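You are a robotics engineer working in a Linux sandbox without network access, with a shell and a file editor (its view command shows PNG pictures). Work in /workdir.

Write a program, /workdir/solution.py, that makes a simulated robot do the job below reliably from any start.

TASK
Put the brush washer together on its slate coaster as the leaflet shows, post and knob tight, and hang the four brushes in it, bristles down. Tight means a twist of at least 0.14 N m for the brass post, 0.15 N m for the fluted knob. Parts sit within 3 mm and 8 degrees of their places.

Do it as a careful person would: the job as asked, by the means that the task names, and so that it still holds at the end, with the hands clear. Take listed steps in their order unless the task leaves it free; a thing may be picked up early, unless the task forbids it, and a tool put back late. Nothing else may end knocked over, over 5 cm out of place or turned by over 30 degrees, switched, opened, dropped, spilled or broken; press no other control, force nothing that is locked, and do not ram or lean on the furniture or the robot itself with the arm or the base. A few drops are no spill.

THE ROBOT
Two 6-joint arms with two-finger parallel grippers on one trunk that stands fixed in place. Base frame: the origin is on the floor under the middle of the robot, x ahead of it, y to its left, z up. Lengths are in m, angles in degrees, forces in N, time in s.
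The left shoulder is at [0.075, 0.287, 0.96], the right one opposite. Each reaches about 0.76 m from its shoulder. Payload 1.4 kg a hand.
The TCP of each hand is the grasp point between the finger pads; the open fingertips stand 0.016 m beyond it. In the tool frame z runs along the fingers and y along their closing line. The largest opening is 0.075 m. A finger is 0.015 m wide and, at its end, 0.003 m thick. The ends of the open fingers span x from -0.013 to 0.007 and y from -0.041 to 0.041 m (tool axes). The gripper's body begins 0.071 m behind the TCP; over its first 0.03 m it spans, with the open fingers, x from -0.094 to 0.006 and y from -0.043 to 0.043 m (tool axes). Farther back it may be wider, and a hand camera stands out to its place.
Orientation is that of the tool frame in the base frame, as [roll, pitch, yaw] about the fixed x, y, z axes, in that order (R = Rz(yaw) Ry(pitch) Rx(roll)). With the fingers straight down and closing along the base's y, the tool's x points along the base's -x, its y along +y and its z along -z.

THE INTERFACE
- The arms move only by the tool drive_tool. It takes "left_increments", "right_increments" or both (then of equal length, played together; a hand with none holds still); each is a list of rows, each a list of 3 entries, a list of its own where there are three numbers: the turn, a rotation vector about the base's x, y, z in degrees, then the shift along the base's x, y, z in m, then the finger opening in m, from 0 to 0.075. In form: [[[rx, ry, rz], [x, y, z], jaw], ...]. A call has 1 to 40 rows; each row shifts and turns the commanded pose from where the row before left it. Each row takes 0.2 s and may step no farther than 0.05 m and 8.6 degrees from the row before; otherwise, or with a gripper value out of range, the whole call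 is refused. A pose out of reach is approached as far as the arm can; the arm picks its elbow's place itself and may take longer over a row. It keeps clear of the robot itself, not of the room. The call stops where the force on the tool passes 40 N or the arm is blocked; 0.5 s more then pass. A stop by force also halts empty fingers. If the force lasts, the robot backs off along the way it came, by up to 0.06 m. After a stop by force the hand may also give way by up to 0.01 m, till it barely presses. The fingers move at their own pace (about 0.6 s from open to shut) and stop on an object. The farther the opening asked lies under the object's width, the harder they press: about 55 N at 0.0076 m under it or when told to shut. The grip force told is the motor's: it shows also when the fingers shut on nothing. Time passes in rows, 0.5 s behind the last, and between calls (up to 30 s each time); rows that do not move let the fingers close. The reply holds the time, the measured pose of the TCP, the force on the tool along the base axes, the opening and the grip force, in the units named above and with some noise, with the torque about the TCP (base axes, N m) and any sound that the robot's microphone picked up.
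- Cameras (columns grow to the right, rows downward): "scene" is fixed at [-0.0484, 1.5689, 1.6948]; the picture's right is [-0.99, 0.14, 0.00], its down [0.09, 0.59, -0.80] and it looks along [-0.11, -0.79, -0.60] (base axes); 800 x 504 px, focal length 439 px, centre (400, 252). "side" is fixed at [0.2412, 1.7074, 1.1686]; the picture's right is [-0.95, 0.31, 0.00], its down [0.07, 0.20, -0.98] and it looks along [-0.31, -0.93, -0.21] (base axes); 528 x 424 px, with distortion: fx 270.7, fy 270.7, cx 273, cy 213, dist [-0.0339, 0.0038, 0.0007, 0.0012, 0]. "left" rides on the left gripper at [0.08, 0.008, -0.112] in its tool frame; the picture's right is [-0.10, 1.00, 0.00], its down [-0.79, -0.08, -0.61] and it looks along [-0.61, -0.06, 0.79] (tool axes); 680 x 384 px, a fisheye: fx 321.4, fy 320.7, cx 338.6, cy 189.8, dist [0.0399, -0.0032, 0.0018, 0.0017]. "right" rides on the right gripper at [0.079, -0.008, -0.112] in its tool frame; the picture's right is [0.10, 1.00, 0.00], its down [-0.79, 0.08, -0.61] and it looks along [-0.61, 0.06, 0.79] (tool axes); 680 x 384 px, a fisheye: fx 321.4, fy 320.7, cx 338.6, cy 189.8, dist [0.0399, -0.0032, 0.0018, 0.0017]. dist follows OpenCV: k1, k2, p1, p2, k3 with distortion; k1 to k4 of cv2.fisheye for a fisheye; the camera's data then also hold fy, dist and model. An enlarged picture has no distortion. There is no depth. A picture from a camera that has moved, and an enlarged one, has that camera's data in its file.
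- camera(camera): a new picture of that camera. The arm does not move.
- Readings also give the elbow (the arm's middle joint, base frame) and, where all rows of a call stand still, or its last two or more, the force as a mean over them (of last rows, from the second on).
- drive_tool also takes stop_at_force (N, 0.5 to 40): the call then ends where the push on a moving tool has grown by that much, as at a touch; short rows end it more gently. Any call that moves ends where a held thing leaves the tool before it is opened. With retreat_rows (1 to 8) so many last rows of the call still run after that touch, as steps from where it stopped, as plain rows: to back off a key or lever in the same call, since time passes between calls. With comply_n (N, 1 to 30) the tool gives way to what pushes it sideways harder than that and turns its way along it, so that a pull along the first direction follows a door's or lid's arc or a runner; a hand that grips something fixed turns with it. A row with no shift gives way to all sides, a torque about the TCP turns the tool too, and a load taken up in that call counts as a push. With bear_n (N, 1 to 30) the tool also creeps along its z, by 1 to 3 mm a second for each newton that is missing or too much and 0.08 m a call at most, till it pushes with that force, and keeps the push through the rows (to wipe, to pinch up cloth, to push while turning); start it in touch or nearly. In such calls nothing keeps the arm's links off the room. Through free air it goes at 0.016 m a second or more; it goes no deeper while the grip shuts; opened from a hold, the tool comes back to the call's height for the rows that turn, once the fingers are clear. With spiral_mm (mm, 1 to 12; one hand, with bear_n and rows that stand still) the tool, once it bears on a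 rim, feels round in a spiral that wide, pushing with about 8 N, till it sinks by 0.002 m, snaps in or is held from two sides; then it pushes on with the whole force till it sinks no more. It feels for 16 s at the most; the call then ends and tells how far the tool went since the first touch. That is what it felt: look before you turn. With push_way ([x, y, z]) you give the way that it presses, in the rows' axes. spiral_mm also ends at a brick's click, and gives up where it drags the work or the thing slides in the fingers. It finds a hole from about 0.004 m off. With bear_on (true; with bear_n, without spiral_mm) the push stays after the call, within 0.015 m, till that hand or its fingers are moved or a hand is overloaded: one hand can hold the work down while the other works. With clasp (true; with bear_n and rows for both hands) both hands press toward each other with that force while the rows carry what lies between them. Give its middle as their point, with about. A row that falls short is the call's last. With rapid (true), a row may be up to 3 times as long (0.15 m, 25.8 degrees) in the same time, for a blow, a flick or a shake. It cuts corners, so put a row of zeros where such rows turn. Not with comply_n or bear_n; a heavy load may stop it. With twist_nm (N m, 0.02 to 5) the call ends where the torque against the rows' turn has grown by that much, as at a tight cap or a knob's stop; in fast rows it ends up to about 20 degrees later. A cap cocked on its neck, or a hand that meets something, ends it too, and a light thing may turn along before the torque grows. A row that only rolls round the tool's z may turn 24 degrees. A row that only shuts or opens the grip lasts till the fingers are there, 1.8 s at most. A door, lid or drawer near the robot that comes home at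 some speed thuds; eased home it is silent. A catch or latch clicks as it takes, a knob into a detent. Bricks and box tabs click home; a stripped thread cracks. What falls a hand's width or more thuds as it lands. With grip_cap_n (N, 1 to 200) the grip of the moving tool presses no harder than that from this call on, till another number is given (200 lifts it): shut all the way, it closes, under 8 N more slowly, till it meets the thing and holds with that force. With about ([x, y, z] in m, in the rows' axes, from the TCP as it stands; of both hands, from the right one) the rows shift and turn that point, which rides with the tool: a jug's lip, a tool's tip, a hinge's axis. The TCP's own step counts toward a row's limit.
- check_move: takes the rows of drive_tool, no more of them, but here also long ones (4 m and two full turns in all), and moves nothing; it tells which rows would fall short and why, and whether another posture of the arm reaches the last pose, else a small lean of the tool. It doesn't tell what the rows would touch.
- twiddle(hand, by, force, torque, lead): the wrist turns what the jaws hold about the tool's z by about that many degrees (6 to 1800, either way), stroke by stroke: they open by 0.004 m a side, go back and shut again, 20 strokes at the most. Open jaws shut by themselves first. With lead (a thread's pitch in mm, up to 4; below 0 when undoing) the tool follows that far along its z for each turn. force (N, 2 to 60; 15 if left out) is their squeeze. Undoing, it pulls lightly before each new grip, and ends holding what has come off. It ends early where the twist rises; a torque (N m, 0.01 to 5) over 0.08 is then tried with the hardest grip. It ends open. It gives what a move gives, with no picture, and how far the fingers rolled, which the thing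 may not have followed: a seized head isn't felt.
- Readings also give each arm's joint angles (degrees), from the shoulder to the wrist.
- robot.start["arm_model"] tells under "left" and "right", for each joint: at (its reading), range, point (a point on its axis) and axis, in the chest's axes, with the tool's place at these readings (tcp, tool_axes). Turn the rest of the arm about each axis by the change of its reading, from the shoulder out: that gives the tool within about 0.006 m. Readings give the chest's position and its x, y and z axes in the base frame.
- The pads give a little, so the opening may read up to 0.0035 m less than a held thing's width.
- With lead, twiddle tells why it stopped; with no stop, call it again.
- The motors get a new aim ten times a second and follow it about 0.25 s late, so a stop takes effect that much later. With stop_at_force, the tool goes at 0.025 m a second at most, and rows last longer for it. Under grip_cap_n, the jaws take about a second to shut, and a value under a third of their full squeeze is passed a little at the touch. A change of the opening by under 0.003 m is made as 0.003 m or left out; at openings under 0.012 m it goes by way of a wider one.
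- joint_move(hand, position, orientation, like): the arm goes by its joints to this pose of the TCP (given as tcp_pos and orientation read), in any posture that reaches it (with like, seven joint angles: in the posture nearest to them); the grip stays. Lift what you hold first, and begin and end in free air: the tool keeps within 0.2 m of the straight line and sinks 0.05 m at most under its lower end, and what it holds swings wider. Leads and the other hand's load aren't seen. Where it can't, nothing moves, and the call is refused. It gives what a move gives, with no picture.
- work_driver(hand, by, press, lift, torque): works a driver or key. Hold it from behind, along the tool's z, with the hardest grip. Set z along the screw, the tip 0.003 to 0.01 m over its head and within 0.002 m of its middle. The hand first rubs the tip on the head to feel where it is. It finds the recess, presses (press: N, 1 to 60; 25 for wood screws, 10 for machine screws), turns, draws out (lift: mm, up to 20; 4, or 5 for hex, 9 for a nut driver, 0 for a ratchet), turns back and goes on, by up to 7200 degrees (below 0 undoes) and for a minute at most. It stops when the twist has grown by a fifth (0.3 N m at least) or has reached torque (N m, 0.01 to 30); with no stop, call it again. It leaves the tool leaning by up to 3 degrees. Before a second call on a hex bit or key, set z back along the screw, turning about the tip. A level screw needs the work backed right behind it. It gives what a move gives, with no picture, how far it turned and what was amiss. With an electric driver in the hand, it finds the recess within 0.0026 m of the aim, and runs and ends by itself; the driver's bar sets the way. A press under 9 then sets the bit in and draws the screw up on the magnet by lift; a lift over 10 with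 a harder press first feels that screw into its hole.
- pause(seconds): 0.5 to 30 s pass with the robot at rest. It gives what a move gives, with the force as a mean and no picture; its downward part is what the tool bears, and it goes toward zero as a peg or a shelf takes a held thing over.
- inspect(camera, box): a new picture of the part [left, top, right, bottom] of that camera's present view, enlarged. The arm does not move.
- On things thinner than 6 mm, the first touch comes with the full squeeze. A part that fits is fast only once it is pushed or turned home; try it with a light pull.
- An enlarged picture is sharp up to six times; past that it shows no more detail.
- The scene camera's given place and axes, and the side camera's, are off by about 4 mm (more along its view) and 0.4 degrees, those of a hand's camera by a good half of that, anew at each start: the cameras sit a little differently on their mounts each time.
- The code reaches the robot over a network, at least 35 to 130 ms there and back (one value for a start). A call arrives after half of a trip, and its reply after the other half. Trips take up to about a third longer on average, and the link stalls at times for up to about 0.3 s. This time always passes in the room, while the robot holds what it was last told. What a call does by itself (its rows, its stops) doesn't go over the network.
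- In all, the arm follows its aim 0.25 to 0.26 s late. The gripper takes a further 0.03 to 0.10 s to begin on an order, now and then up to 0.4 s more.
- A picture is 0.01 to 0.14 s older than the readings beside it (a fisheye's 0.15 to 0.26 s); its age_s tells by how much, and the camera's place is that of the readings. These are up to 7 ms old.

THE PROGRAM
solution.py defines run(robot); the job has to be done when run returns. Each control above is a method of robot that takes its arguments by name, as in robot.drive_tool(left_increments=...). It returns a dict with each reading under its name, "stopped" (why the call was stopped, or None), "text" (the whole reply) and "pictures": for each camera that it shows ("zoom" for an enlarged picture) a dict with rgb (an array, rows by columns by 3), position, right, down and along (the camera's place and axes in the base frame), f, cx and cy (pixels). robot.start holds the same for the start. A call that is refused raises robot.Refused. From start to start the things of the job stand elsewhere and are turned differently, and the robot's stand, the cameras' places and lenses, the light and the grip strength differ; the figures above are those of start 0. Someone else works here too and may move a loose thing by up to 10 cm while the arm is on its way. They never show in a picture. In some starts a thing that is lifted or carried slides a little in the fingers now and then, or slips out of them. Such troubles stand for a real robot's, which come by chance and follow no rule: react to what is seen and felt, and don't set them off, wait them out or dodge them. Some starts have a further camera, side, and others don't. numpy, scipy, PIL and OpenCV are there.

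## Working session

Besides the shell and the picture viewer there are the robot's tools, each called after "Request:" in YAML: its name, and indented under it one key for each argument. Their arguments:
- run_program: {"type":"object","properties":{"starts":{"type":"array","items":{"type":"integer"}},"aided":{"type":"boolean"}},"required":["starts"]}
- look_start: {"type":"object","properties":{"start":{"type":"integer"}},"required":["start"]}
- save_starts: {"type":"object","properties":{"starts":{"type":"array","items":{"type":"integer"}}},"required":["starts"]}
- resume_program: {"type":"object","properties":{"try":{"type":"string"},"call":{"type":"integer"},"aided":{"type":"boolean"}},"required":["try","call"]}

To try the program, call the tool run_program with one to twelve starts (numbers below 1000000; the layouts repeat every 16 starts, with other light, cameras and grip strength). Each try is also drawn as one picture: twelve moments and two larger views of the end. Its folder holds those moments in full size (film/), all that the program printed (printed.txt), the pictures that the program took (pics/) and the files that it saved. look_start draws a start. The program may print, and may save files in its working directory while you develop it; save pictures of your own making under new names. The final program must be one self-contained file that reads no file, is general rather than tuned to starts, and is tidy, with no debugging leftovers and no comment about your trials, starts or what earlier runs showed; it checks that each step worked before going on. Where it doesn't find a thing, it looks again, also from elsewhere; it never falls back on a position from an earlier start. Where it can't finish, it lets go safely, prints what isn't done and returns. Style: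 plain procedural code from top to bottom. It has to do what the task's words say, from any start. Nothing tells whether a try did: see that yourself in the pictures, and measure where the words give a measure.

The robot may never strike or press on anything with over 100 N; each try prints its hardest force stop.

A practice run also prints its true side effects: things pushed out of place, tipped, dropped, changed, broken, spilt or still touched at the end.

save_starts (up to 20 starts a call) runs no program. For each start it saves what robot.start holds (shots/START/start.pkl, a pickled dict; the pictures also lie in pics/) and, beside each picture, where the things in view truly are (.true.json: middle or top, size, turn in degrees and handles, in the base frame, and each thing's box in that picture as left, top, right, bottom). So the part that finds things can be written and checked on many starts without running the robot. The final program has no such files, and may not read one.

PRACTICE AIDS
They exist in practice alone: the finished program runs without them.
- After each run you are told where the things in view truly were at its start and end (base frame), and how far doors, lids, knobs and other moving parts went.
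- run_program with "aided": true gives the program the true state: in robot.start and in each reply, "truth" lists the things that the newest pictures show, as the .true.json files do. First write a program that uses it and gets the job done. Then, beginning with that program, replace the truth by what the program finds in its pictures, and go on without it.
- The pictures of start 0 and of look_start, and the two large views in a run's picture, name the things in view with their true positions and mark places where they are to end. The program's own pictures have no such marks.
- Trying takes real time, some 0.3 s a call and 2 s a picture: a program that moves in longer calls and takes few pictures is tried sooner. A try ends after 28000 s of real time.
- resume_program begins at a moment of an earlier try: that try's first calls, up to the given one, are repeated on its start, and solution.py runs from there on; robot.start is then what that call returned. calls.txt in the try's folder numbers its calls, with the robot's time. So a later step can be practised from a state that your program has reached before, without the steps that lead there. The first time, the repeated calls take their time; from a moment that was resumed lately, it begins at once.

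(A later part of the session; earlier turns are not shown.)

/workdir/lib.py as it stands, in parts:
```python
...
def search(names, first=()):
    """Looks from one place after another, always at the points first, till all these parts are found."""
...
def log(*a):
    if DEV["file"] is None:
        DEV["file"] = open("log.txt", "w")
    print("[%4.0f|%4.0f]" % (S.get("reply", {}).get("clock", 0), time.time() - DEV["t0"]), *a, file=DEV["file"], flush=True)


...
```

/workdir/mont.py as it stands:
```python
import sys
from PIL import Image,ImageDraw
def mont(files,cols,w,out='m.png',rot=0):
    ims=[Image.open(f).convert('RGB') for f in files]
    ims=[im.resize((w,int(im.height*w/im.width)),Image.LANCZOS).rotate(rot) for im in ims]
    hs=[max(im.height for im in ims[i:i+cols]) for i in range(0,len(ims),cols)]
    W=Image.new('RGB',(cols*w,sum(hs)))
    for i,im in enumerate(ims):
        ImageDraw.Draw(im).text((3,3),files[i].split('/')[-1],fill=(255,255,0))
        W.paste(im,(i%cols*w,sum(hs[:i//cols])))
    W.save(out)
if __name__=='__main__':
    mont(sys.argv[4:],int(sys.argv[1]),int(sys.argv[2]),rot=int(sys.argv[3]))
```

Request:
run_program:
  starts: [69,70,71,72,73,74,75,76,77,78,79,80]
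  aided: true

```text
start 69: the program ran to its end; ended at 681 s after 362 calls; force stops 0; side effects: none; picture: runs/033_start69/film.png
truly, at the start (base frame, m): slate coaster middle [0.384, 0.067, 0.751], turned -92.0 degrees; steel rinsing pot middle [0.309, 0.235, 0.768], turned 4.0 degrees; sieve plate middle [0.512, 0.232, 0.76], turned -8.0 degrees; brush holder middle [0.455, 0.458, 0.751], turned -123.0 degrees; wash brush middle [0.378, -0.152, 0.76], turned -122.0 degrees; wash brush middle [0.355, -0.189, 0.76], turned -122.0 degrees; wash brush middle [0.332, -0.227, 0.76], turned -122.0 degrees; wash brush middle [0.309, -0.264, 0.76], turned -122.0 degrees; brass post middle [0.51, 0.36, 0.788], turned -90.0 degrees; fluted knob middle [0.52, -0.063, 0.749], turned -55.0 degrees; brush rest middle [0.343, -0.208, 0.751], turned -32.0 degrees; post block middle [0.51, 0.36, 0.752], turned -90.0 degrees; leaflet middle [0.766, 0.253, 0.873], turned -86.0 degrees
truly, at the end (base frame, m): slate coaster middle [0.384, 0.067, 0.751], turned -92.0 degrees; steel rinsing pot middle [0.384, 0.068, 0.784], turned 20.0 degrees; sieve plate middle [0.385, 0.068, 0.78], turned -39.0 degrees; brush holder middle [0.455, 0.458, 0.751], turned -123.0 degrees; wash brush middle [0.378, -0.152, 0.76], turned -122.0 degrees; wash brush middle [0.355, -0.189, 0.76], turned -122.0 degrees; wash brush middle [0.332, -0.227, 0.76], turned -122.0 degrees; wash brush middle [0.309, -0.264, 0.76], turned -122.0 degrees; brass post middle [0.49, 0.356, 0.795], turned -110.0 degrees; fluted knob middle [0.52, -0.063, 0.749], turned -55.0 degrees; post block middle [0.502, 0.36, 0.752], turned -90.0 degrees; brush rest middle [0.343, -0.208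, 0.751], turned -32.0 degrees
pot: dev drop
post: dev drop
post: the post is not where it was
post: the post is not where it was
post: the post is not where it was
post: the post is not where it was
post: the post is not where it was
post: the post is not where it was
post: the post is not where it was
post: no way to carry the post
post: the post is not where it was
Stopped: gave up on the post. Not done: post, holder, knob, brush 1, brush 2, brush 3, brush 4.

start 70: the program ran to its end; ended at 255 s after 158 calls; force stops 0; side effects: none; picture: runs/033_start70/film.png
truly, at the start (base frame, m): slate coaster middle [0.47, -0.202, 0.751], turned -4.0 degrees; steel rinsing pot middle [0.277, -0.153, 0.768], turned -99.0 degrees; sieve plate middle [0.407, 0.01, 0.76], turned -104.0 degrees; brush holder middle [0.288, 0.088, 0.751], turned -81.0 degrees; wash brush middle [0.432, -0.369, 0.76], turned -87.0 degrees; wash brush middle [0.434, -0.413, 0.76], turned -87.0 degrees; wash brush middle [0.436, -0.457, 0.76], turned -87.0 degrees; wash brush middle [0.438, -0.501, 0.76], turned -87.0 degrees; brass post middle [0.558, 0.105, 0.788], turned -87.0 degrees; fluted knob middle [0.313, -0.326, 0.749], turned 98.0 degrees; brush rest middle [0.435, -0.435, 0.751], turned 3.0 degrees; post block middle [0.558, 0.105, 0.752], turned -87.0 degrees
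truly, at the end (base frame, m): slate coaster middle [0.47, -0.202, 0.751], turned -4.0 degrees; steel rinsing pot middle [0.47, -0.202, 0.784], turned -146.0 degrees; sieve plate middle [0.471, -0.203, 0.78], turned -142.0 degrees; brush holder middle [0.288, 0.088, 0.751], turned -81.0 degrees; wash brush middle [0.432, -0.369, 0.76], turned -87.0 degrees; wash brush middle [0.434, -0.413, 0.76], turned -87.0 degrees; wash brush middle [0.436, -0.457, 0.76], turned -87.0 degrees; wash brush middle [0.438, -0.501, 0.76], turned -87.0 degrees; brass post middle [0.576, 0.151, 0.748], turned 107.0 degrees; fluted knob middle [0.313, -0.326, 0.749], turned 98.0 degrees; brush rest middle [0.435, -0.435, 0.751], turned 3.0 degrees
post: dev drop
post: no way to carry the post
post: no way to carry the post
post: no way to carry the post
post: no way to carry the post
post: no way to carry the post
post: no way to carry the post
post: no way to carry the post
post: no way to carry the post
post: no way to carry the post
Stopped: gave up on the post. Not done: post, holder, knob, brush 1, brush 2, brush 3, brush 4.

start 71: the program ran to its end; ended at 270 s after 194 calls; force stops 0; side effects: none; picture: runs/033_start71/film.png
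truly, at the start (base frame, m): slate coaster middle [0.467, -0.032, 0.751], turned 180.0 degrees; steel rinsing pot middle [0.371, 0.253, 0.768], turned 32.0 degrees; sieve plate middle [0.547, 0.211, 0.76], turned -128.0 degrees; brush holder middle [0.451, 0.492, 0.751], turned -68.0 degrees; wash brush middle [0.412, -0.22, 0.76], turned -84.0 degrees; wash brush middle [0.417, -0.264, 0.76], turned -84.0 degrees; wash brush middle [0.422, -0.307, 0.76], turned -84.0 degrees; wash brush middle [0.426, -0.351, 0.76], turned -84.0 degrees; brass post middle [0.584, 0.377, 0.788], turned -122.0 degrees; fluted knob middle [0.606, 0.08, 0.749], turned -14.0 degrees; brush rest middle [0.419, -0.286, 0.751], turned 6.0 degrees; post block middle [0.584, 0.377, 0.752], turned -122.0 degrees
truly, at the end (base frame, m): slate coaster middle [0.467, -0.032, 0.751], turned 180.0 degrees; steel rinsing pot middle [0.467, -0.032, 0.784], turned 9.0 degrees; sieve plate middle [0.467, -0.032, 0.78], turned -163.0 degrees; brush holder middle [0.451, 0.492, 0.751], turned -68.0 degrees; wash brush middle [0.412, -0.22, 0.76], turned -84.0 degrees; wash brush middle [0.417, -0.264, 0.76], turned -84.0 degrees; wash brush middle [0.422, -0.307, 0.76], turned -84.0 degrees; wash brush middle [0.426, -0.351, 0.76], turned -84.0 degrees; brass post middle [0.666, 0.313, 0.748], turned 143.0 degrees; fluted knob middle [0.606, 0.08, 0.749], turned -14.0 degrees; brush rest middle [0.419, -0.286, 0.751], turned 6.0 degrees; post block middle [0.576, 0.377, 0.752], turned -122.0 degrees
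pot: dev drop
pot: the pot is not where it was
post: dev drop
post: no way to carry the post
post: no way to carry the post
post: no way to carry the post
post: no way to carry the post
post: no way to carry the post
post: no way to carry the post
post: no way to carry the post
post: no way to carry the post
post: no way to carry the post
Stopped: gave up on the post. Not done: post, holder, knob, brush 1, brush 2, brush 3, brush 4.

start 72: the program ran to its end; ended at 978 s after 648 calls; force stops 0; side effects: none; picture: runs/033_start72/film.png
truly, at the start (base frame, m): slate coaster middle [0.429, 0.033, 0.751], turned 65.0 degrees; steel rinsing pot middle [0.245, 0.229, 0.768], turned 127.0 degrees; sieve plate middle [0.381, 0.319, 0.76], turned -100.0 degrees; brush holder middle [0.346, 0.621, 0.751], turned -39.0 degrees; wash brush middle [0.449, -0.11, 0.76], turned -107.0 degrees; wash brush middle [0.436, -0.152, 0.76], turned -107.0 degrees; wash brush middle [0.423, -0.194, 0.76], turned -107.0 degrees; wash brush middle [0.41, -0.236, 0.76], turned -107.0 degrees; brass post middle [0.414, 0.442, 0.788], turned -57.0 degrees; fluted knob middle [0.213, 0.088, 0.749], turned -9.0 degrees; post block middle [0.414, 0.442, 0.752], turned -57.0 degrees; brush rest middle [0.429, -0.173, 0.751], turned -17.0 degrees; leaflet middle [0.628, 0.416, 0.873], turned -78.0 degrees
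truly, at the end (base frame, m): slate coaster middle [0.429, 0.033, 0.751], turned 65.0 degrees; steel rinsing pot middle [0.429, 0.032, 0.784], turned 1.0 degrees; sieve plate middle [0.429, 0.032, 0.78], turned 139.0 degrees; brush holder middle [0.429, 0.032, 0.863], turned 39.0 degrees; wash brush middle [0.381, 0.172, 0.747], turned 121.0 degrees; wash brush middle [0.436, -0.15, 0.76], turned -106.0 degrees; wash brush middle [0.423, -0.193, 0.76], turned -107.0 degrees; wash brush middle [0.45, 0.049, 0.872], turned -71.0 degrees; brass post middle [0.429, 0.032, 0.842], turned -121.0 degrees; post block middle [0.409, 0.44, 0.752], turned -57.0 degrees; leaflet middle [0.636, 0.418, 0.873], turned -77.0 degrees
post: dev drop
holder: dev drop
brush 1: dev drop
brush 2: dev drop
brush 2: the brush 2 does not go in
brush 2: a pose was out of reach of the left arm
brush 2: a pose was out of reach of the left arm
brush 2: a pose was out of reach of the left arm
brush 2: a pose was out of reach of the left arm
brush 2: a pose was out of reach of the left arm
brush 2: a pose was out of reach of the left arm
brush 2: a pose was out of reach of the left arm
brush 2: a pose was out of reach of the left arm
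Stopped: gave up on the brush 2. Not done: brush 2, brush 3, brush 4.

start 73: the program ran to its end; ended at 961 s after 656 calls; force stops 0; side effects: none; picture: runs/033_start73/film.png
truly, at the start (base frame, m): slate coaster middle [0.446, 0.059, 0.751], turned 129.0 degrees; steel rinsing pot middle [0.361, 0.238, 0.768], turned 49.0 degrees; sieve plate middle [0.612, 0.12, 0.76], turned 94.0 degrees; brush holder middle [0.455, 0.469, 0.751], turned -110.0 degrees; wash brush middle [0.418, -0.212, 0.76], turned -65.0 degrees; wash brush middle [0.436, -0.252, 0.76], turned -65.0 degrees; wash brush middle [0.455, -0.292, 0.76], turned -65.0 degrees; wash brush middle [0.473, -0.332, 0.76], turned -65.0 degrees; brass post middle [0.484, 0.354, 0.788], turned -105.0 degrees; fluted knob middle [0.638, -0.052, 0.749], turned -134.0 degrees; brush rest middle [0.446, -0.272, 0.751], turned 25.0 degrees; post block middle [0.484, 0.354, 0.752], turned -105.0 degrees
truly, at the end (base frame, m): slate coaster middle [0.446, 0.059, 0.751], turned 128.0 degrees; steel rinsing pot middle [0.445, 0.058, 0.784], turned -33.0 degrees; sieve plate middle [0.445, 0.059, 0.78], turned 31.0 degrees; brush holder middle [0.445, 0.058, 0.863], turned -4.0 degrees; wash brush middle [0.444, 0.03, 0.872], turned -69.0 degrees; wash brush middle [0.417, 0.06, 0.872], turned 123.0 degrees; wash brush middle [0.473, 0.056, 0.872], turned -92.0 degrees; wash brush middle [0.447, 0.085, 0.872], turned -55.0 degrees; brass post middle [0.445, 0.058, 0.842], turned -169.0 degrees; fluted knob middle [0.445, 0.058, 0.883], turned 18.0 degrees; post block middle [0.472, 0.35, 0.752], turned -104.0 degrees; brush rest middle [0.443, -0.268, 0.751], turned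 26.0 degrees
sieve: dev drop
post: dev drop
brush 3: dev drop
brush 4: dev drop
The brush washer is together and the four brushes hang in it.

start 74: the program ran to its end; ended at 980 s after 648 calls; force stops 0; side effects: none; picture: runs/033_start74/film.png
truly, at the start (base frame, m): slate coaster middle [0.486, 0.087, 0.751], turned 127.0 degrees; steel rinsing pot middle [0.352, 0.265, 0.768], turned -125.0 degrees; sieve plate middle [0.498, 0.274, 0.76], turned -74.0 degrees; brush holder middle [0.41, 0.515, 0.751], turned 174.0 degrees; wash brush middle [0.504, -0.098, 0.76], turned -104.0 degrees; wash brush middle [0.493, -0.141, 0.76], turned -104.0 degrees; wash brush middle [0.482, -0.183, 0.76], turned -104.0 degrees; wash brush middle [0.471, -0.226, 0.76], turned -104.0 degrees; brass post middle [0.407, 0.41, 0.788], turned -73.0 degrees; fluted knob middle [0.315, 0.061, 0.749], turned -145.0 degrees; post block middle [0.407, 0.41, 0.752], turned -73.0 degrees; brush rest middle [0.487, -0.162, 0.751], turned -14.0 degrees
truly, at the end (base frame, m): slate coaster middle [0.486, 0.087, 0.751], turned 127.0 degrees; steel rinsing pot middle [0.485, 0.087, 0.784], turned 91.0 degrees; sieve plate middle [0.485, 0.087, 0.78], turned 134.0 degrees; brush holder middle [0.485, 0.086, 0.863], turned -164.0 degrees; wash brush middle [0.511, 0.094, 0.872], turned 179.0 degrees; wash brush middle [0.458, 0.079, 0.872], turned -80.0 degrees; wash brush middle [0.492, 0.06, 0.872], turned -77.0 degrees; wash brush middle [0.476, 0.113, 0.872], turned 32.0 degrees; brass post middle [0.485, 0.087, 0.842], turned 58.0 degrees; fluted knob middle [0.485, 0.087, 0.883], turned -70.0 degrees; post block middle [0.401, 0.408,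 0.752], turned -73.0 degrees
pot: dev drop
sieve: dev drop
brush 1: dev drop
brush 1: the fingers can't get round the brush 1
brush 1: the fingers can't get round the brush 1
brush 2: dev drop
The brush washer is together and the four brushes hang in it.

start 75: the program ran to its end; ended at 324 s after 196 calls; force stops 0; side effects: none; picture: runs/033_start75/film.png
truly, at the start (base frame, m): slate coaster middle [0.392, -0.021, 0.751], turned -168.0 degrees; steel rinsing pot middle [0.224, 0.271, 0.768], turned 71.0 degrees; sieve plate middle [0.399, 0.2, 0.76], turned -89.0 degrees; brush holder middle [0.416, 0.463, 0.751], turned 37.0 degrees; wash brush middle [0.422, -0.223, 0.76], turned -105.0 degrees; wash brush middle [0.411, -0.266, 0.76], turned -105.0 degrees; wash brush middle [0.399, -0.308, 0.76], turned -105.0 degrees; wash brush middle [0.388, -0.351, 0.76], turned -105.0 degrees; brass post middle [0.513, 0.256, 0.788], turned -115.0 degrees; fluted knob middle [0.312, 0.115, 0.749], turned 156.0 degrees; brush rest middle [0.405, -0.287, 0.751], turned -15.0 degrees; post block middle [0.513, 0.256, 0.752], turned -115.0 degrees; leaflet middle [0.682, 0.293, 0.873], turned -87.0 degrees
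truly, at the end (base frame, m): slate coaster middle [0.392, -0.021, 0.751], turned -168.0 degrees; steel rinsing pot middle [0.392, -0.022, 0.784], turned 38.0 degrees; sieve plate middle [0.392, -0.022, 0.78], turned -118.0 degrees; brush holder middle [0.416, 0.463, 0.751], turned 37.0 degrees; wash brush middle [0.422, -0.223, 0.76], turned -105.0 degrees; wash brush middle [0.411, -0.266, 0.76], turned -105.0 degrees; wash brush middle [0.399, -0.308, 0.76], turned -105.0 degrees; wash brush middle [0.388, -0.351, 0.76], turned -105.0 degrees; brass post middle [0.464, 0.284, 0.761], turned -143.0 degrees; fluted knob middle [0.312, 0.115, 0.749], turned 156.0 degrees; brush rest middle [0.405, -0.287, 0.751], turned -15.0 degrees; post block middle [0.505, 0.258, 0.752], turned -115.0 degrees
pot: stopped in row 4 (right hand): the held thing left the tool; the commanded pose is now the measured one
post: dev drop
post: no way to carry the post
post: no way to carry the post
post: a pose was out of reach of the left arm
post: no way to carry the post
post: a pose was out of reach of the left arm
post: no way to carry the post
post: the post is not where it was
post: no way to carry the post
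post: no way to carry the post
Stopped: gave up on the post. Not done: post, holder, knob, brush 1, brush 2, brush 3, brush 4.

start 76: the program ran to its end; ended at 1010 s after 514 calls; force stops 0; side effects: none; picture: runs/033_start76/film.png
truly, at the start (base frame, m): slate coaster middle [0.455, -0.025, 0.751], turned 94.0 degrees; steel rinsing pot middle [0.358, 0.245, 0.768], turned -5.0 degrees; sieve plate middle [0.5, 0.206, 0.76], turned -160.0 degrees; brush holder middle [0.572, 0.521, 0.751], turned -167.0 degrees; wash brush middle [0.451, -0.188, 0.76], turned -83.0 degrees; wash brush middle [0.456, -0.232, 0.76], turned -83.0 degrees; wash brush middle [0.461, -0.275, 0.76], turned -83.0 degrees; wash brush middle [0.467, -0.319, 0.76], turned -83.0 degrees; brass post middle [0.42, 0.421, 0.788], turned -115.0 degrees; fluted knob middle [0.558, 0.062, 0.749], turned -175.0 degrees; brush rest middle [0.459, -0.253, 0.751], turned 7.0 degrees; post block middle [0.42, 0.421, 0.752], turned -115.0 degrees
truly, at the end (base frame, m): slate coaster middle [0.455, -0.025, 0.751], turned 94.0 degrees; steel rinsing pot middle [0.455, -0.026, 0.784], turned -39.0 degrees; sieve plate middle [0.456, -0.026, 0.78], turned 165.0 degrees; brush holder middle [0.572, 0.521, 0.751], turned -167.0 degrees; wash brush middle [0.451, -0.188, 0.76], turned -83.0 degrees; wash brush middle [0.456, -0.232, 0.76], turned -83.0 degrees; wash brush middle [0.461, -0.275, 0.76], turned -83.0 degrees; wash brush middle [0.467, -0.319, 0.76], turned -83.0 degrees; brass post middle [0.392, 0.421, 0.792], turned -124.0 degrees; fluted knob middle [0.558, 0.062, 0.749], turned -175.0 degrees; post block middle [0.417, 0.418, 0.752], turned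 -114.0 degrees; brush rest middle [0.459, -0.253, 0.751], turned 7.0 degrees
post: dev drop
post: the post is not where it was
post: no way to carry the post
post: the post is not where it was
post: could not find the post
post: could not find the post
post: dev: no more searching
post: dev: no more searching
post: dev: no more searching
post: dev: no more searching
Stopped: gave up on the post. Not done: post, holder, knob, brush 1, brush 2, brush 3, brush 4.

start 77: the program ran to its end; ended at 506 s after 277 calls; force stops 0; side effects: none; picture: runs/033_start77/film.png
truly, at the start (base frame, m): slate coaster middle [0.529, -0.11, 0.751], turned -69.0 degrees; steel rinsing pot middle [0.494, 0.204, 0.768], turned -176.0 degrees; sieve plate middle [0.477, 0.071, 0.76], turned 175.0 degrees; brush holder middle [0.433, 0.336, 0.751], turned 164.0 degrees; wash brush middle [0.396, -0.26, 0.76], turned -97.0 degrees; wash brush middle [0.391, -0.304, 0.76], turned -97.0 degrees; wash brush middle [0.386, -0.347, 0.76], turned -97.0 degrees; wash brush middle [0.381, -0.391, 0.76], turned -97.0 degrees; brass post middle [0.59, 0.235, 0.788], turned -83.0 degrees; fluted knob middle [0.563, 0.078, 0.749], turned -44.0 degrees; brush rest middle [0.389, -0.325, 0.751], turned -7.0 degrees; post block middle [0.59, 0.235, 0.752], turned -83.0 degrees
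truly, at the end (base frame, m): slate coaster middle [0.529, -0.11, 0.751], turned -69.0 degrees; steel rinsing pot middle [0.531, -0.109, 0.784], turned 157.0 degrees; sieve plate middle [0.457, 0.021, 0.761], turned 92.0 degrees; brush holder middle [0.433, 0.336, 0.751], turned 164.0 degrees; wash brush middle [0.396, -0.26, 0.76], turned -97.0 degrees; wash brush middle [0.391, -0.304, 0.76], turned -97.0 degrees; wash brush middle [0.386, -0.347, 0.76], turned -97.0 degrees; wash brush middle [0.381, -0.391, 0.76], turned -97.0 degrees; brass post middle [0.59, 0.235, 0.788], turned -83.0 degrees; fluted knob middle [0.563, 0.078, 0.749], turned -44.0 degrees; brush rest middle [0.389, -0.325, 0.751], turned -7.0 degrees
pot: stopped in row 4 (left hand): the held thing left the tool; the commanded pose is now the measured one
sieve: dev drop
sieve: could not find the sieve
sieve: could not find the sieve
sieve: dev: no more searching
sieve: dev: no more searching
sieve: dev: no more searching
sieve: dev: no more searching
sieve: dev: no more searching
sieve: dev: no more searching
sieve: dev: no more searching
Stopped: gave up on the sieve. Not done: sieve, post, holder, knob, brush 1, brush 2, brush 3, brush 4.

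start 78: the program ran to its end; ended at 949 s after 646 calls; force stops 0; side effects: none; picture: runs/033_start78/film.png
truly, at the start (base frame, m): slate coaster middle [0.475, 0.067, 0.751], turned 7.0 degrees; steel rinsing pot middle [0.331, 0.259, 0.768], turned 78.0 degrees; sieve plate middle [0.56, 0.258, 0.76], turned -155.0 degrees; brush holder middle [0.39, 0.461, 0.751], turned 112.0 degrees; wash brush middle [0.487, -0.151, 0.76], turned -69.0 degrees; wash brush middle [0.503, -0.192, 0.76], turned -69.0 degrees; wash brush middle [0.519, -0.233, 0.76], turned -69.0 degrees; wash brush middle [0.535, -0.274, 0.76], turned -69.0 degrees; brass post middle [0.416, 0.361, 0.788], turned -98.0 degrees; fluted knob middle [0.422, -0.068, 0.749], turned 49.0 degrees; post block middle [0.416, 0.361, 0.752], turned -98.0 degrees; brush rest middle [0.511, -0.213, 0.751], turned 21.0 degrees; leaflet middle [0.753, 0.294, 0.873], turned -83.0 degrees
truly, at the end (base frame, m): slate coaster middle [0.475, 0.067, 0.751], turned 7.0 degrees; steel rinsing pot middle [0.475, 0.067, 0.784], turned -8.0 degrees; sieve plate middle [0.474, 0.068, 0.78], turned 125.0 degrees; brush holder middle [0.475, 0.067, 0.863], turned -137.0 degrees; wash brush middle [0.496, 0.087, 0.872], turned -84.0 degrees; wash brush middle [0.495, 0.048, 0.872], turned 167.0 degrees; wash brush middle [0.455, 0.049, 0.872], turned 72.0 degrees; wash brush middle [0.456, 0.087, 0.872], turned -141.0 degrees; brass post middle [0.475, 0.067, 0.842], turned 127.0 degrees; fluted knob middle [0.475, 0.067, 0.883], turned -161.0 degrees; post block middle [0.41, 0.361, 0.752], turned -98.0 degrees; brush rest middle [0.513, -0.21, 0.751], turned 24.0 degrees
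pot: dev drop
holder: dev drop
brush 3: dev drop
brush 4: dev drop
brush 4: the fingers missed the brush 4
The brush washer is together and the four brushes hang in it.

start 79: the program ran to its end; ended at 955 s after 627 calls; force stops 0; side effects: none; picture: runs/033_start79/film.png
truly, at the start (base frame, m): slate coaster middle [0.425, 0.005, 0.751], turned -106.0 degrees; steel rinsing pot middle [0.228, 0.175, 0.768], turned -58.0 degrees; sieve plate middle [0.378, 0.208, 0.76], turned -12.0 degrees; brush holder middle [0.212, 0.33, 0.751], turned -174.0 degrees; wash brush middle [0.449, -0.187, 0.76], turned -114.0 degrees; wash brush middle [0.431, -0.227, 0.76], turned -114.0 degrees; wash brush middle [0.413, -0.268, 0.76], turned -114.0 degrees; wash brush middle [0.395, -0.308, 0.76], turned -114.0 degrees; brass post middle [0.331, 0.32, 0.788], turned -115.0 degrees; fluted knob middle [0.254, 0.021, 0.749], turned -88.0 degrees; brush rest middle [0.422, -0.248, 0.751], turned -24.0 degrees; post block middle [0.331, 0.32, 0.752], turned -115.0 degrees; leaflet middle [0.652, 0.227, 0.873], turned -85.0 degrees
truly, at the end (base frame, m): slate coaster middle [0.425, 0.005, 0.751], turned -107.0 degrees; steel rinsing pot middle [0.426, 0.004, 0.784], turned -162.0 degrees; sieve plate middle [0.425, 0.005, 0.78], turned 170.0 degrees; brush holder middle [0.426, 0.004, 0.863], turned -147.0 degrees; wash brush middle [0.41, 0.028, 0.872], turned -47.0 degrees; wash brush middle [0.403, -0.01, 0.872], turned -154.0 degrees; wash brush middle [0.441, -0.019, 0.872], turned -59.0 degrees; wash brush middle [0.449, 0.02, 0.872], turned -49.0 degrees; brass post middle [0.426, 0.004, 0.842], turned -126.0 degrees; fluted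 knob middle [0.426, 0.004, 0.883], turned -46.0 degrees; post block middle [0.328, 0.32, 0.752], turned -115.0 degrees; brush rest middle [0.416, -0.247, 0.751], turned -22.0 degrees
post: dev drop
holder: dev drop
brush 3: dev drop
brush 4: dev drop
The brush washer is together and the four brushes hang in it.

start 80: the program ran to its end; ended at 941 s after 631 calls; force stops 0; side effects: none; picture: runs/033_start80/film.png
truly, at the start (base frame, m): slate coaster middle [0.388, -0.022, 0.751], turned 1.0 degrees; steel rinsing pot middle [0.593, -0.163, 0.768], turned -94.0 degrees; sieve plate middle [0.557, -0.002, 0.76], turned 24.0 degrees; brush holder middle [0.438, 0.276, 0.751], turned 58.0 degrees; wash brush middle [0.487, -0.272, 0.76], turned -97.0 degrees; wash brush middle [0.482, -0.316, 0.76], turned -97.0 degrees; wash brush middle [0.476, -0.36, 0.76], turned -97.0 degrees; wash brush middle [0.47, -0.403, 0.76], turned -97.0 degrees; brass post middle [0.599, 0.276, 0.788], turned -87.0 degrees; fluted knob middle [0.489, -0.187, 0.749], turned -84.0 degrees; brush rest middle [0.479, -0.338, 0.751], turned -7.0 degrees
truly, at the end (base frame, m): slate coaster middle [0.388, -0.022, 0.751], turned 1.0 degrees; steel rinsing pot middle [0.389, -0.022, 0.784], turned 51.0 degrees; sieve plate middle [0.388, -0.021, 0.78], turned 145.0 degrees; brush holder middle [0.389, -0.022, 0.863], turned -15.0 degrees; wash brush middle [0.396, 0.006, 0.872], turned -109.0 degrees; wash brush middle [0.382, -0.049, 0.872], turned -48.0 degrees; wash brush middle [0.362, -0.014, 0.872], turned -58.0 degrees; wash brush middle [0.415, -0.029, 0.872], turned -112.0 degrees; brass post middle [0.389, -0.022, 0.842], turned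 -12.0 degrees; fluted knob middle [0.389, -0.022, 0.883], turned -101.0 degrees; brush rest middle [0.478, -0.333, 0.751], turned -6.0 degrees
pot: dev drop
post: dev drop
brush 1: dev drop
brush 2: dev drop
The brush washer is together and the four brushes hang in it.
```

```bash
cd /workdir; for s in 69 70 71 75 76; do echo "== $s"; grep -A400 "DROP post at" runs/033_start$s/log.txt | grep -E "DROP|found|plan|truth: post|fit.*x[2-9].*post" | head -9 | cut -c1-170; done; echo; grep -A60 "DROP sieve at" runs/033_start77/log.txt | grep -E "DROP|sieve" | head -12 | cut -c1-200
```

```text
== 69
[ 154| 421] DROP post at [516.8  366.51 778.72] k 0
[ 178| 478]   fit075 left x4.6 sur 6 post 0.32/267 d8.6mm 2.6deg
[ 190| 505]   fit080 left x3.0 sur 21 post 0.71/154 d10.0mm 7.2deg
[ 190| 505]          truth: post [14.  7. -0.] z751 tilt 7/20 yaw -110.0
[ 190| 505] found post [507.44 359.46 752.83] [-0.08  0.09  0.99]
[ 190| 506] plan post (np.float64(0.7051206111268974), 'left', 20, 330) (np.float64(0.7051206111268974), 'left', 20, 330)
[ 198| 518]   fit081 left x3.6 sur 3 post 0.31/418 d2.7mm 0.9deg
[ 198| 520]   fit082 left x3.6 sur 2 post 0.28/373 d2.6mm 0.1deg
[ 198| 526]   fit083 left x2.7 sur 1 post 0.35/371 d6.5mm 1.4deg
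== 70
[ 144| 434] DROP post at [539.15  97.26 770.92] k 1
[ 154| 459]   fit063 left x4.9 sur 8 post 0.92/280 d8.9mm 1.9deg
[ 154| 459]          truth: post [-6.  4. -0.] z737 tilt 91/92 yaw 107.0
[ 154| 459] found post [529.69 141.64 748.55] [ 0.95  0.31 -0.02]
[ 154| 459] plan post (inf, None, None, None) (inf, None, None, None)
[ 165| 482]   fit066 left x5.4 sur 12 post 0.92/276 d9.8mm 2.0deg
[ 165| 482]          truth: post [-5.  5. -0.] z737 tilt 92/92 yaw 107.0
[ 165| 482] found post [530.42 143.09 748.86] [ 0.95  0.31 -0.03]
[ 165| 483] plan post (inf, None, None, None) (inf, None, None, None)
== 71
[ 187| 504] DROP post at [579.06 371.3  810.03] k 2
[ 195| 526]   fit081 left x4.9 sur 11 post 0.96/283 d5.9mm 6.4deg
[ 195| 526]          truth: post [ 8. -8.  1.] z734 tilt 91/92 yaw 143.0
[ 195| 526] found post [645.8  272.83 749.45] [ 0.65  0.76 -0.02]
[ 195| 526] plan post (inf, None, None, None) (inf, None, None, None)
[ 205| 548]   fit084 left x5.5 sur 9 post 0.94/280 d9.8mm 1.2deg
[ 205| 548]          truth: post [ 8. -8. -0.] z734 tilt 91/92 yaw 143.0
[ 205| 548] found post [645.72 272.82 748.85] [ 0.65  0.76 -0.02]
[ 205| 549] plan post (inf, None, None, None) (inf, None, None, None)
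== 75
[ 204| 579] DROP post at [516.48 250.02 777.58] k 0
[ 215| 610]   fit089 left x2.5 sur 23 post 0.91/283 d32.1mm 14.0deg
[ 215| 610]          truth: post [ 8. -6.  2.] z732 tilt 116/115 yaw -143.0
[ 215| 610] found post [510.55 274.91 781.31] [-0.9   0.08 -0.43]
[ 215| 612] plan post (inf, None, None, None) (inf, None, None, None)
[ 228| 636]   fit092 left x3.6 sur 13 post 0.85/392 d13.2mm 10.6deg
[ 228| 636]          truth: post [ 9. -6.  4.] z732 tilt 120/115 yaw -143.0
[ 228| 636] found post [509.72 275.11 785.81] [-0.87  0.08 -0.49]
[ 228| 639] plan post (inf, None, None, None) (inf, None, None, None)
== 76
[ 147| 412] DROP post at [422.38 421.37 783.11] k 0
[ 156| 435]   fit064 left x4.5 sur 2 post 0.44/390 d8.8mm 2.3deg
[ 171| 468]   fit071 left x4.4 sur 2 post 0.47/305 d7.9mm 1.6deg
[ 199| 527]   fit084 left x4.8 sur 3 post 0.35/355 d15.0mm 0.5deg
[ 216| 568]   fit094 left x3.6 sur 2 post 0.43/214 d3.8mm 5.5deg
[ 232| 605]   fit101 left x3.7 sur 1 post 0.43/191 d11.5mm 1.5deg
[ 278| 693]   fit121 left x5.4 sur 1 post 0.67/142 d5.9mm 1.1deg
[ 278| 693]          truth: post [ 60.  44. -44.] z752 tilt 90/43 yaw -124.0
[ 278| 693] found post [439.69 423.94 747.45] [0.29 0.96 0.01]

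[ 112| 289] DROP sieve at [486.26  43.05 835.77] k 4
[ 115| 294] TROUBLE sieve dev drop
[ 142| 358]   case001 ['sieve'] ['0.32 s17', '0.28 s3', '0.22 s19', '0.22 s10', '0.30 s12', '0.29 s3']
[ 142| 359]   case002 ['sieve'] ['0.32 s17', '0.28 s3', '0.22 s19', '0.22 s10', '0.30 s12', '0.29 s3']
[ 142| 359]   fit054 left x3.2 sur 3 sieve 0.29/249 d7.5mm 0.0deg
```

```bash
cd /workdir && python3 mont.py 4 380 0 runs/033_start69/fit075.jpg runs/033_start69/fit081.jpg runs/033_start70/fit063.jpg runs/033_start71/fit081.jpg runs/033_start75/fit089.jpg runs/033_start76/fit064.jpg runs/033_start77/fit054.jpg $(ls runs/033_start77/fit05[0-1].jpg | head -1)
```

```text
(no output)
```

View /workdir/m.png

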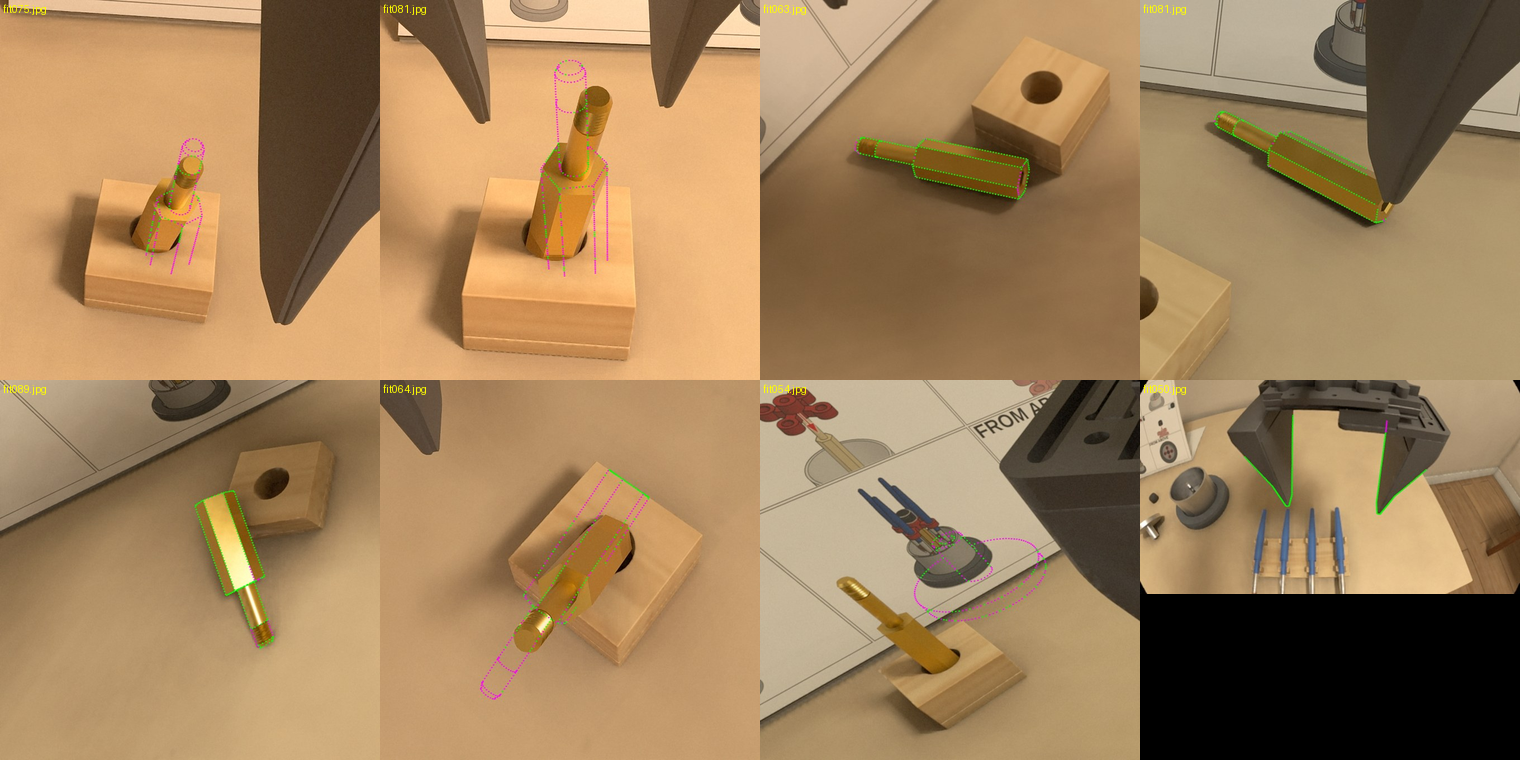

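```bash
cd /workdir && grep -A400 "DROP brush 2 at" runs/033_start72/log.txt | grep -v "truth:\| fit\| case\|CHECKP" | cut -c1-230 | head -90; grep LEAFLET runs/033_start*/log.txt | cut -c1-120
```

```text
[ 774|1868] DROP brush 2 at [374.67 -82.66 777.56] k 2
[ 775|1870]   TEXT heard: thud
[ 776|1872] TROUBLE brush 2 dev drop
[ 784|1881]    trim right [ 1.59  1.07 -0.57] [-0.11 -0.55 -0.36  1.07  0.21 -0.42]
[ 784|1889] found brush 2 [376.37 -50.37 755.96] [ 1.    0.02 -0.08]
[ 784|1889] rings {0: np.float64(0.7351042287309655), 2: np.float64(1.2815548783767468), 3: np.float64(0.2918060376999711)}
[ 784|1894] plan brush 2 (inf, None, None, None) (np.float64(10.195297322170338), 'right', 120, np.float64(-0.06080475023889655))
[ 795|1903]    trim right [-2.06 -1.08 -1.87] [-0.34  0.22 -0.9   0.48  0.55  0.06]
[ 800|1916] gripped brush 2 0.0093 [ 0.11 -0.1  -0.12 -1.21 -0.36 -0.54]
[ 811|1946]    trim left [-0. -0.  0.] [-0.34 -0.04 -0.31  0.35 -0.06  0.14]
[ 817|1957]    trim right [ 0.  0. -0.] [-0.08  0.3  -0.22  0.27 -0.06 -0.18]
[ 827|1982] plan brush 2 (np.float64(3.6891057441299906), 'left', 65, np.float64(-0.04869570623928623)) (np.float64(3.6891057441299906), 'left', 65, np.float64(-0.04869570623928623))
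[ 836|1994]    trim right [0.21 0.25 0.  ] [-0.41  0.07 -0.29  0.48 -0.2  -0.45]
[ 840|1999]    trim left [ 0. -0.  0.] [-0.05  0.58 -0.2   0.06 -0.47  0.2 ]
[ 846|2013] gripped brush 2 0.0096 [ 0.27 -0.04 -0.14  0.42 -0.7   0.54]
[ 854|2034]    trim left [ 0. -0.  0.] [ 0.22 -0.01 -0.2   0.09  0.1  -0.3 ]
[ 854|2037] views 3.2 3.7 apart 30 [ 0.35 -0.05  0.91] [ 0.41 -0.07  0.91]
[ 860|2047]    trim right [ 0.  0. -0.] [ 0.2   0.15 -0.24  0.06  0.25  0.22]
[ 864|2059]    step 91.0 [-0.3  -0.64 94.37] 0.3 lag [ 0.73 -1.65 -2.26] [-0.8, 0.8, 0.9]
[ 866|2064]    trim right [-0.26  0.8   0.63] [ 0.21 -0.55 -0.16  0.75  0.81 -0.09]
[ 868|2071]    step 91.0 [ 1.19  0.19 91.43] 0.4 lag [ 0.45 -0.94 -2.8 ] [0.1, 1.0, 1.7]
[ 869|2076]    step 88.0 [-0.71 -1.25 85.69] 0.3 lag [ 0.9  -0.69 -0.77] [-0.2, 2.1, 2.3]
[ 870|2078]    step 84.0 [-0.24 -0.49 85.64] 0.4 lag [ 1.73 -0.98 -2.46] [-0.4, -0.3, 0.6]
[ 872|2085]    step 81.0 [ 0.65  0.16 80.98] 0.4 lag [ 1.04 -0.82 -2.7 ] [0.4, 0.6, 1.8]
[ 872|2086]    step 79.0 [ 0.4  -0.14 78.22] 0.3 lag [ 0.6  -0.32 -1.99] [-0.3, -0.9, -1.4]
[ 874|2093]    step 71.5 [ 3.74  0.56 76.17] 1.1 lag [-0.63  0.39 -6.71] [-1.0, 0.4, 2.8]
[ 875|2096]    step 71.5 [ 4.03 -0.12 75.88] 1.0 lag [ -1.03   2.19 -10.82] [0.8, 0.1, 1.5]
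[ 876|2098]    step 71.5 [ 3.32  0.75 75.62] 0.6 lag [ -2.67   3.32 -14.65] [-2.5, 1.1, -0.1]
[ 876|2102]    lowered 71.5 [ 4.36 76.63  0.82]
[ 879|2111]    step 88.0 [-0.21 -0.33 88.54] 0.1 lag [1.37 0.52 3.72] [1.4, -0.4, -3.6]
[ 880|2113]    step 84.0 [ 2.8  -1.48 88.09] 0.6 lag [ 1.57  1.75 -0.33] [3.2, -3.0, 2.1]
[ 882|2119]    step 81.0 [ 0.73 -0.64 82.46] 0.6 lag [ 1.35  1.78 -1.46] [1.9, -2.3, 1.9]
[ 883|2121]    step 79.0 [ 0.96  0.32 79.65] 0.5 lag [ 1.24  1.34 -1.92] [-0.7, -0.3, 3.2]
[ 884|2126]    step 78.0 [-1.66 -1.5  76.78] 0.4 lag [ 2.46  1.65 -0.63] [-2.7, 2.7, -3.1]
[ 886|2132]    step 78.0 [-0.25  0.7  77.66] 0.4 lag [ 1.61  0.87 -0.25] [-1.4, 1.0, -1.1]
[ 887|2138]    step 71.5 [ 2.68  0.99 76.52] 0.1 lag [ 0.19  1.33 -5.26] [-0.7, -0.5, 1.5]
[ 888|2141]    step 71.5 [ 6.27  0.82 76.44] 1.1 lag [ -2.34   3.81 -10.19] [3.2, -1.3, 1.4]
[ 889|2145]    step 71.5 [ 6.4   1.11 75.57] 1.4 lag [ -4.6    5.69 -13.97] [1.5, -0.8, -0.3]
[ 889|2148]    lowered 71.5 [ 7.69 76.09  1.65]
[ 893|2157]    step 88.0 [ 0.73  1.04 88.42] 0.2 lag [0.46 0.95 3.03] [0.7, 0.4, -1.0]
[ 894|2159]    step 84.0 [-0.04 -0.06 87.03] 0.2 lag [0.49 0.86 0.01] [2.0, -1.1, 1.1]
[ 895|2165]    step 81.0 [-0.51  0.79 82.98] 0.4 lag [ 0.3  -0.45 -1.88] [0.8, 0.4, 0.3]
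[ 896|2167]    step 79.0 [ 1.8  -1.65 80.48] 0.6 lag [ 0.8   0.95 -3.36] [0.0, 0.8, 3.8]
[ 898|2172]    step 78.0 [-0.19 -0.67 76.81] 0.1 lag [ 1.16  0.54 -2.03] [1.1, -1.4, 0.6]
[ 899|2179]    step 71.5 [ 3.43  0.16 76.6 ] 0.7 lag [ 0.35  1.82 -7.16] [-0.6, 0.6, 1.5]
[ 900|2182]    step 71.5 [ 3.41 -2.16 72.47] 0.5 lag [ 0.55  4.54 -8.  ] [-1.1, 1.1, 1.6]
[ 900|2186]    lowered 71.5 [ 4.04 72.47  0.66]
[ 904|2195]    step 88.0 [ 0.01 -1.53 87.58] 0.1 lag [2.15 2.67 3.77] [4.1, -2.7, 1.0]
[ 905|2197]    step 84.0 [ 0.98  0.82 87.67] 0.4 lag [1.84 1.82 0.19] [0.7, -1.3, 0.6]
[ 906|2203]    step 81.0 [-0.42  0.91 81.28] 0.5 lag [ 1.3   0.84 -0.18] [0.7, -2.0, 0.5]
[ 907|2205]    step 79.0 [ 0.31 -0.34 80.45] 0.6 lag [ 1.54  1.04 -1.65] [0.7, -1.1, 0.8]
[ 909|2211]    step 71.5 [ 3.9   1.01 76.24] 1.2 lag [ 0.78  1.35 -6.3 ] [-0.6, 0.8, 2.1]
[ 910|2214]    step 71.5 [ 3.66  0.79 75.93] 1.1 lag [  0.02   2.08 -10.44] [-1.0, 0.8, 1.9]
[ 911|2217]    step 71.5 [ 3.94 -0.46 76.01] 0.6 lag [ -1.1    4.42 -14.7 ] [-4.1, 3.8, -1.4]
[ 911|2221]    lowered 71.5 [ 4.29 76.45  0.68]
[ 914|2230]    step 88.0 [-0.88 -0.77 89.68] 0.0 lag [ 2.17 -0.03  0.87] [-1.0, 0.0, -2.0]
[ 915|2231]    step 84.0 [ 2.3   0.8  88.92] 0.6 lag [ 1.13  0.04 -4.01] [0.4, 0.5, 0.9]
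[ 917|2237]    step 81.0 [ 0.83  0.11 79.5 ] 0.2 lag [ 0.82  0.   -2.27] [-2.7, 3.9, -2.3]
[ 918|2239]    step 79.0 [-0.   -0.39 78.52] 0.1 lag [ 0.92  0.39 -1.77] [2.3, -0.2, 2.4]
[ 919|2245]    step 71.5 [ 2.42  0.74 76.31] 0.7 lag [ 0.12  0.68 -6.57] [-1.0, 0.6, 0.9]
[ 920|2248]    step 71.5 [ 4.34  0.93 76.22] 1.2 lag [ -0.69   1.71 -11.11] [0.7, 0.2, 3.1]
[ 921|2251]    step 71.5 [ 4.26  1.24 76.02] 0.9 lag [ -2.58   2.93 -15.33] [-1.5, 0.7, 1.4]
[ 921|2255]    lowered 71.5 [ 4.87 76.62  0.97]
[ 924|2264]    step 88.0 [ 2.77  1.03 93.55] 0.5 lag [ 1.2  -0.81 -1.65] [-1.1, 0.6, -2.4]
[ 925|2266]    step 84.0 [ 1.11  0.06 85.77] 0.3 lag [-0.   0.8 -3.3] [-0.2, 0.9, -0.3]
[ 927|2272]    step 81.0 [-1.74 -0.28 79.45] 0.6 lag [ 0.6  -0.02 -1.81] [0.8, 0.1, 2.0]
[ 928|2274]    step 79.0 [ 0.42 -0.99 78.88] 0.1 lag [ 1.24  0.94 -1.84] [1.5, -0.6, 3.8]
[ 930|2279]    step 71.5 [ 3.9   0.25 76.  ] 0.8 lag [ 0.28  1.62 -6.16] [-0.2, -0.2, 1.9]
[ 930|2281]    step 71.5 [ 4.72  0.59 76.01] 1.0 lag [ -1.56   2.81 -10.48] [-1.0, 1.1, 1.3]
[ 931|2284]    step 71.5 [ 4.64  0.06 76.01] 1.0 lag [ -2.82   4.5  -14.75] [1.1, -0.9, 3.3]
[ 931|2287]    lowered 71.5 [ 4.85 76.56  1.04]
[ 939|2304]    trim left [ 0.19 -0.02 -0.45] [-0.34  0.98 -1.01  1.17 -0.44 -0.19]
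[ 943|2313]   TEXT the left forearm leant on something, up to 8 N
[ 945|2319]   TEXT the left forearm leant on something, up to 8 N
[ 946|2321]   TEXT the left forearm leant on something, up to 6 N
[ 948|2324]   TEXT the left forearm leant on something, up to 5 N
[ 949|2326]   TEXT the left forearm leant on something, up to 6 N
[ 950|2331] TROUBLE brush 2 the brush 2 does not go in
[ 954|2334]   TEXT left hand out of reach, approached as far as the arm can: row 2 (row 2: joint 4 at its end (1 is at the shoulder); short by 0.011 m and 0.0 degrees)
[ 954|2334] TROUBLE brush 2 a pose was out of reach of the left arm
[ 956|2337]   TEXT left hand out of reach, approached as far as the arm can: row 1 (row 1: joint 4 at its end (1 is at the shoulder); short by 0.009 m and 0.0 degrees)
[ 956|2337] TROUBLE brush 2 a pose was out of reach of the left arm
[ 958|2339]   TEXT left hand out of reach, approached as far as the arm can: row 1 (row 1: joint 4 at its end (1 is at the shoulder); short by 0.01 m and 0.0 degrees)
[ 958|2339] TROUBLE brush 2 a pose was out of reach of the left arm
[ 960|2342]   TEXT left hand out of reach, approached as far as the arm can: row 2 (row 2: joint 4 at its end (1 is at the shoulder); short by 0.005 m and 0.0 degrees)
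[ 960|2342] TROUBLE brush 2 a pose was out of reach of the left arm
[ 963|2346]   TEXT left hand out of reach, approached as far as the arm can: row 2 (row 2: joint 4 at its end (1 is at the shoulder); short by 0.006 m and 0.0 degrees)
[ 963|2346] TROUBLE brush 2 a pose was out of reach of the left arm
[ 965|2349]   TEXT left hand out of reach, approached as far as the arm can: row 2 (row 2: joint 4 at its end (1 is at the shoulder); short by 0.006 m and 0.0 degrees)
[ 965|2349] TROUBLE brush 2 a pose was out of reach of the left arm
runs/033_start72/log.txt:[ 157| 459] LEAFLET gap 21 mm left [0.47 0.34 0.8 ]
runs/033_start72/log.txt:[ 168| 472] LEAFLET gap 6 mm left [0.46 0.36 0.77]
runs/033_start72/log.txt:[ 170| 478] LEAFLET gap 0 mm left [0.46 0.37 0.76]
```

```bash
cd /workdir && python3 - <<'E'
import glob,re,collections
C=collections.Counter(); L=[]
for f in sorted(glob.glob('runs/03[1-3]_start*/log.txt')+glob.glob('runs/029_start*/log.txt')):
    name=None; fails=0; views=None
    for l in open(f):
        m=re.search(r'gripped (\w+)',l)
        if m: name=m[1]; fails=0; offs=[]
        m=re.search(r'views .* apart (\d+)',l)
        if m: views=int(m[1])
        m=re.search(r'lowered (\S+) \[\s*(\S+)\s+(\S+)\s+(\S+)\s*\]',l)
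        if m:
            want,side,up=float(m[1]),float(m[2]),float(m[3])
            if up>want+2.8 and want>3 or side>4: fails+=1; offs.append((want,round(side,1),round(up)))
        if 'placed' in l or 'does not go in' in l:
            C[name,fails]+=1
            if fails>1: L.append((f[5:16],name,views,offs))
            fails=0
print(sorted(C.items()))
for l in L: print(l)
E
grep -B3 -A3 "\[ 876|2102\]\|\[ 873\|\[ 872|2086" runs/033_start72/log.txt | cut -c1-220; grep -c "leant" runs/03[1-3]_start*/log.txt runs/029_start*/log.txt | grep -v ":0"
```

```text
[(('brush', 0), 122), (('brush', 6), 1), (('holder', 0), 36), (('knob', 0), 31), (('knob', 1), 3), (('post', 0), 34), (('post', 1), 2), (('post', 3), 1), (('pot', 0), 47), (('sieve', 0), 44), (('sieve', 1), 2), (('sieve', 2), 1)]
('029_start29', 'post', None, [(6.5, 1.2, 10), (6.5, 2.9, 11), (6.5, 2.7, 11)])
('032_start57', 'sieve', None, [(47.5, 3.5, 51), (47.5, 2.9, 51)])
('033_start72', 'brush', 30, [(71.5, 4.4, 77), (71.5, 7.7, 76), (71.5, 4.0, 72), (71.5, 4.3, 76), (71.5, 4.9, 77), (71.5, 4.8, 77)])
[ 870|2082]   fit177 right x2.2 sur 1 brush 2 0.79/277 d1.5mm 0.1deg | holder 0.73/418 d0.7mm 0.1deg
[ 870|2082]          truth: brush 2 [9. 4. 1.] z871 tilt 0/1 yaw 78.0 | holder [ 6. -2.  0.] z852 tilt 0/0 yaw 39.0
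[ 872|2085]    step 81.0 [ 0.65  0.16 80.98] 0.4 lag [ 1.04 -0.82 -2.7 ] [0.4, 0.6, 1.8]
[ 872|2086]    step 79.0 [ 0.4  -0.14 78.22] 0.3 lag [ 0.6  -0.32 -1.99] [-0.3, -0.9, -1.4]
[ 872|2090]   fit178 right x2.3 sur 3 brush 2 0.81/289 d0.8mm 0.0deg | holder 0.74/437 d0.7mm 0.0deg
[ 872|2090]          truth: brush 2 [10.  4.  2.] z862 tilt 0/1 yaw 78.0 | holder [ 6. -2.  0.] z852 tilt 0/0 yaw 39.0
[ 874|2093]    step 71.5 [ 3.74  0.56 76.17] 1.1 lag [-0.63  0.39 -6.71] [-1.0, 0.4, 2.8]
[ 875|2096]    step 71.5 [ 4.03 -0.12 75.88] 1.0 lag [ -1.03   2.19 -10.82] [0.8, 0.1, 1.5]
[ 876|2098]    step 71.5 [ 3.32  0.75 75.62] 0.6 lag [ -2.67   3.32 -14.65] [-2.5, 1.1, -0.1]
[ 876|2102]   fit179 right x2.4 sur 3 brush 2 0.77/292 d1.4mm 0.2deg | holder 0.79/442 d1.0mm 0.0deg
[ 876|2102]          truth: brush 2 [9. 4. 1.] z862 tilt 1/1 yaw 78.0 | holder [ 6. -2.  0.] z852 tilt 0/0 yaw 39.0
[ 876|2102]    lowered 71.5 [ 4.36 76.63  0.82]
[ 878|2109]   fit180 right x2.3 sur 2 brush 2 0.78/282 d1.8mm 0.1deg | holder 0.72/428 d0.4mm 0.0deg
[ 878|2109]          truth: brush 2 [9. 3. 1.] z868 tilt 0/1 yaw 78.0 | holder [ 6. -3.  0.] z852 tilt 0/0 yaw 39.0
[ 879|2111]    step 88.0 [-0.21 -0.33 88.54] 0.1 lag [1.37 0.52 3.72] [1.4, -0.4, -3.6]
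runs/032_start56/log.txt:3
runs/033_start72/log.txt:5
```

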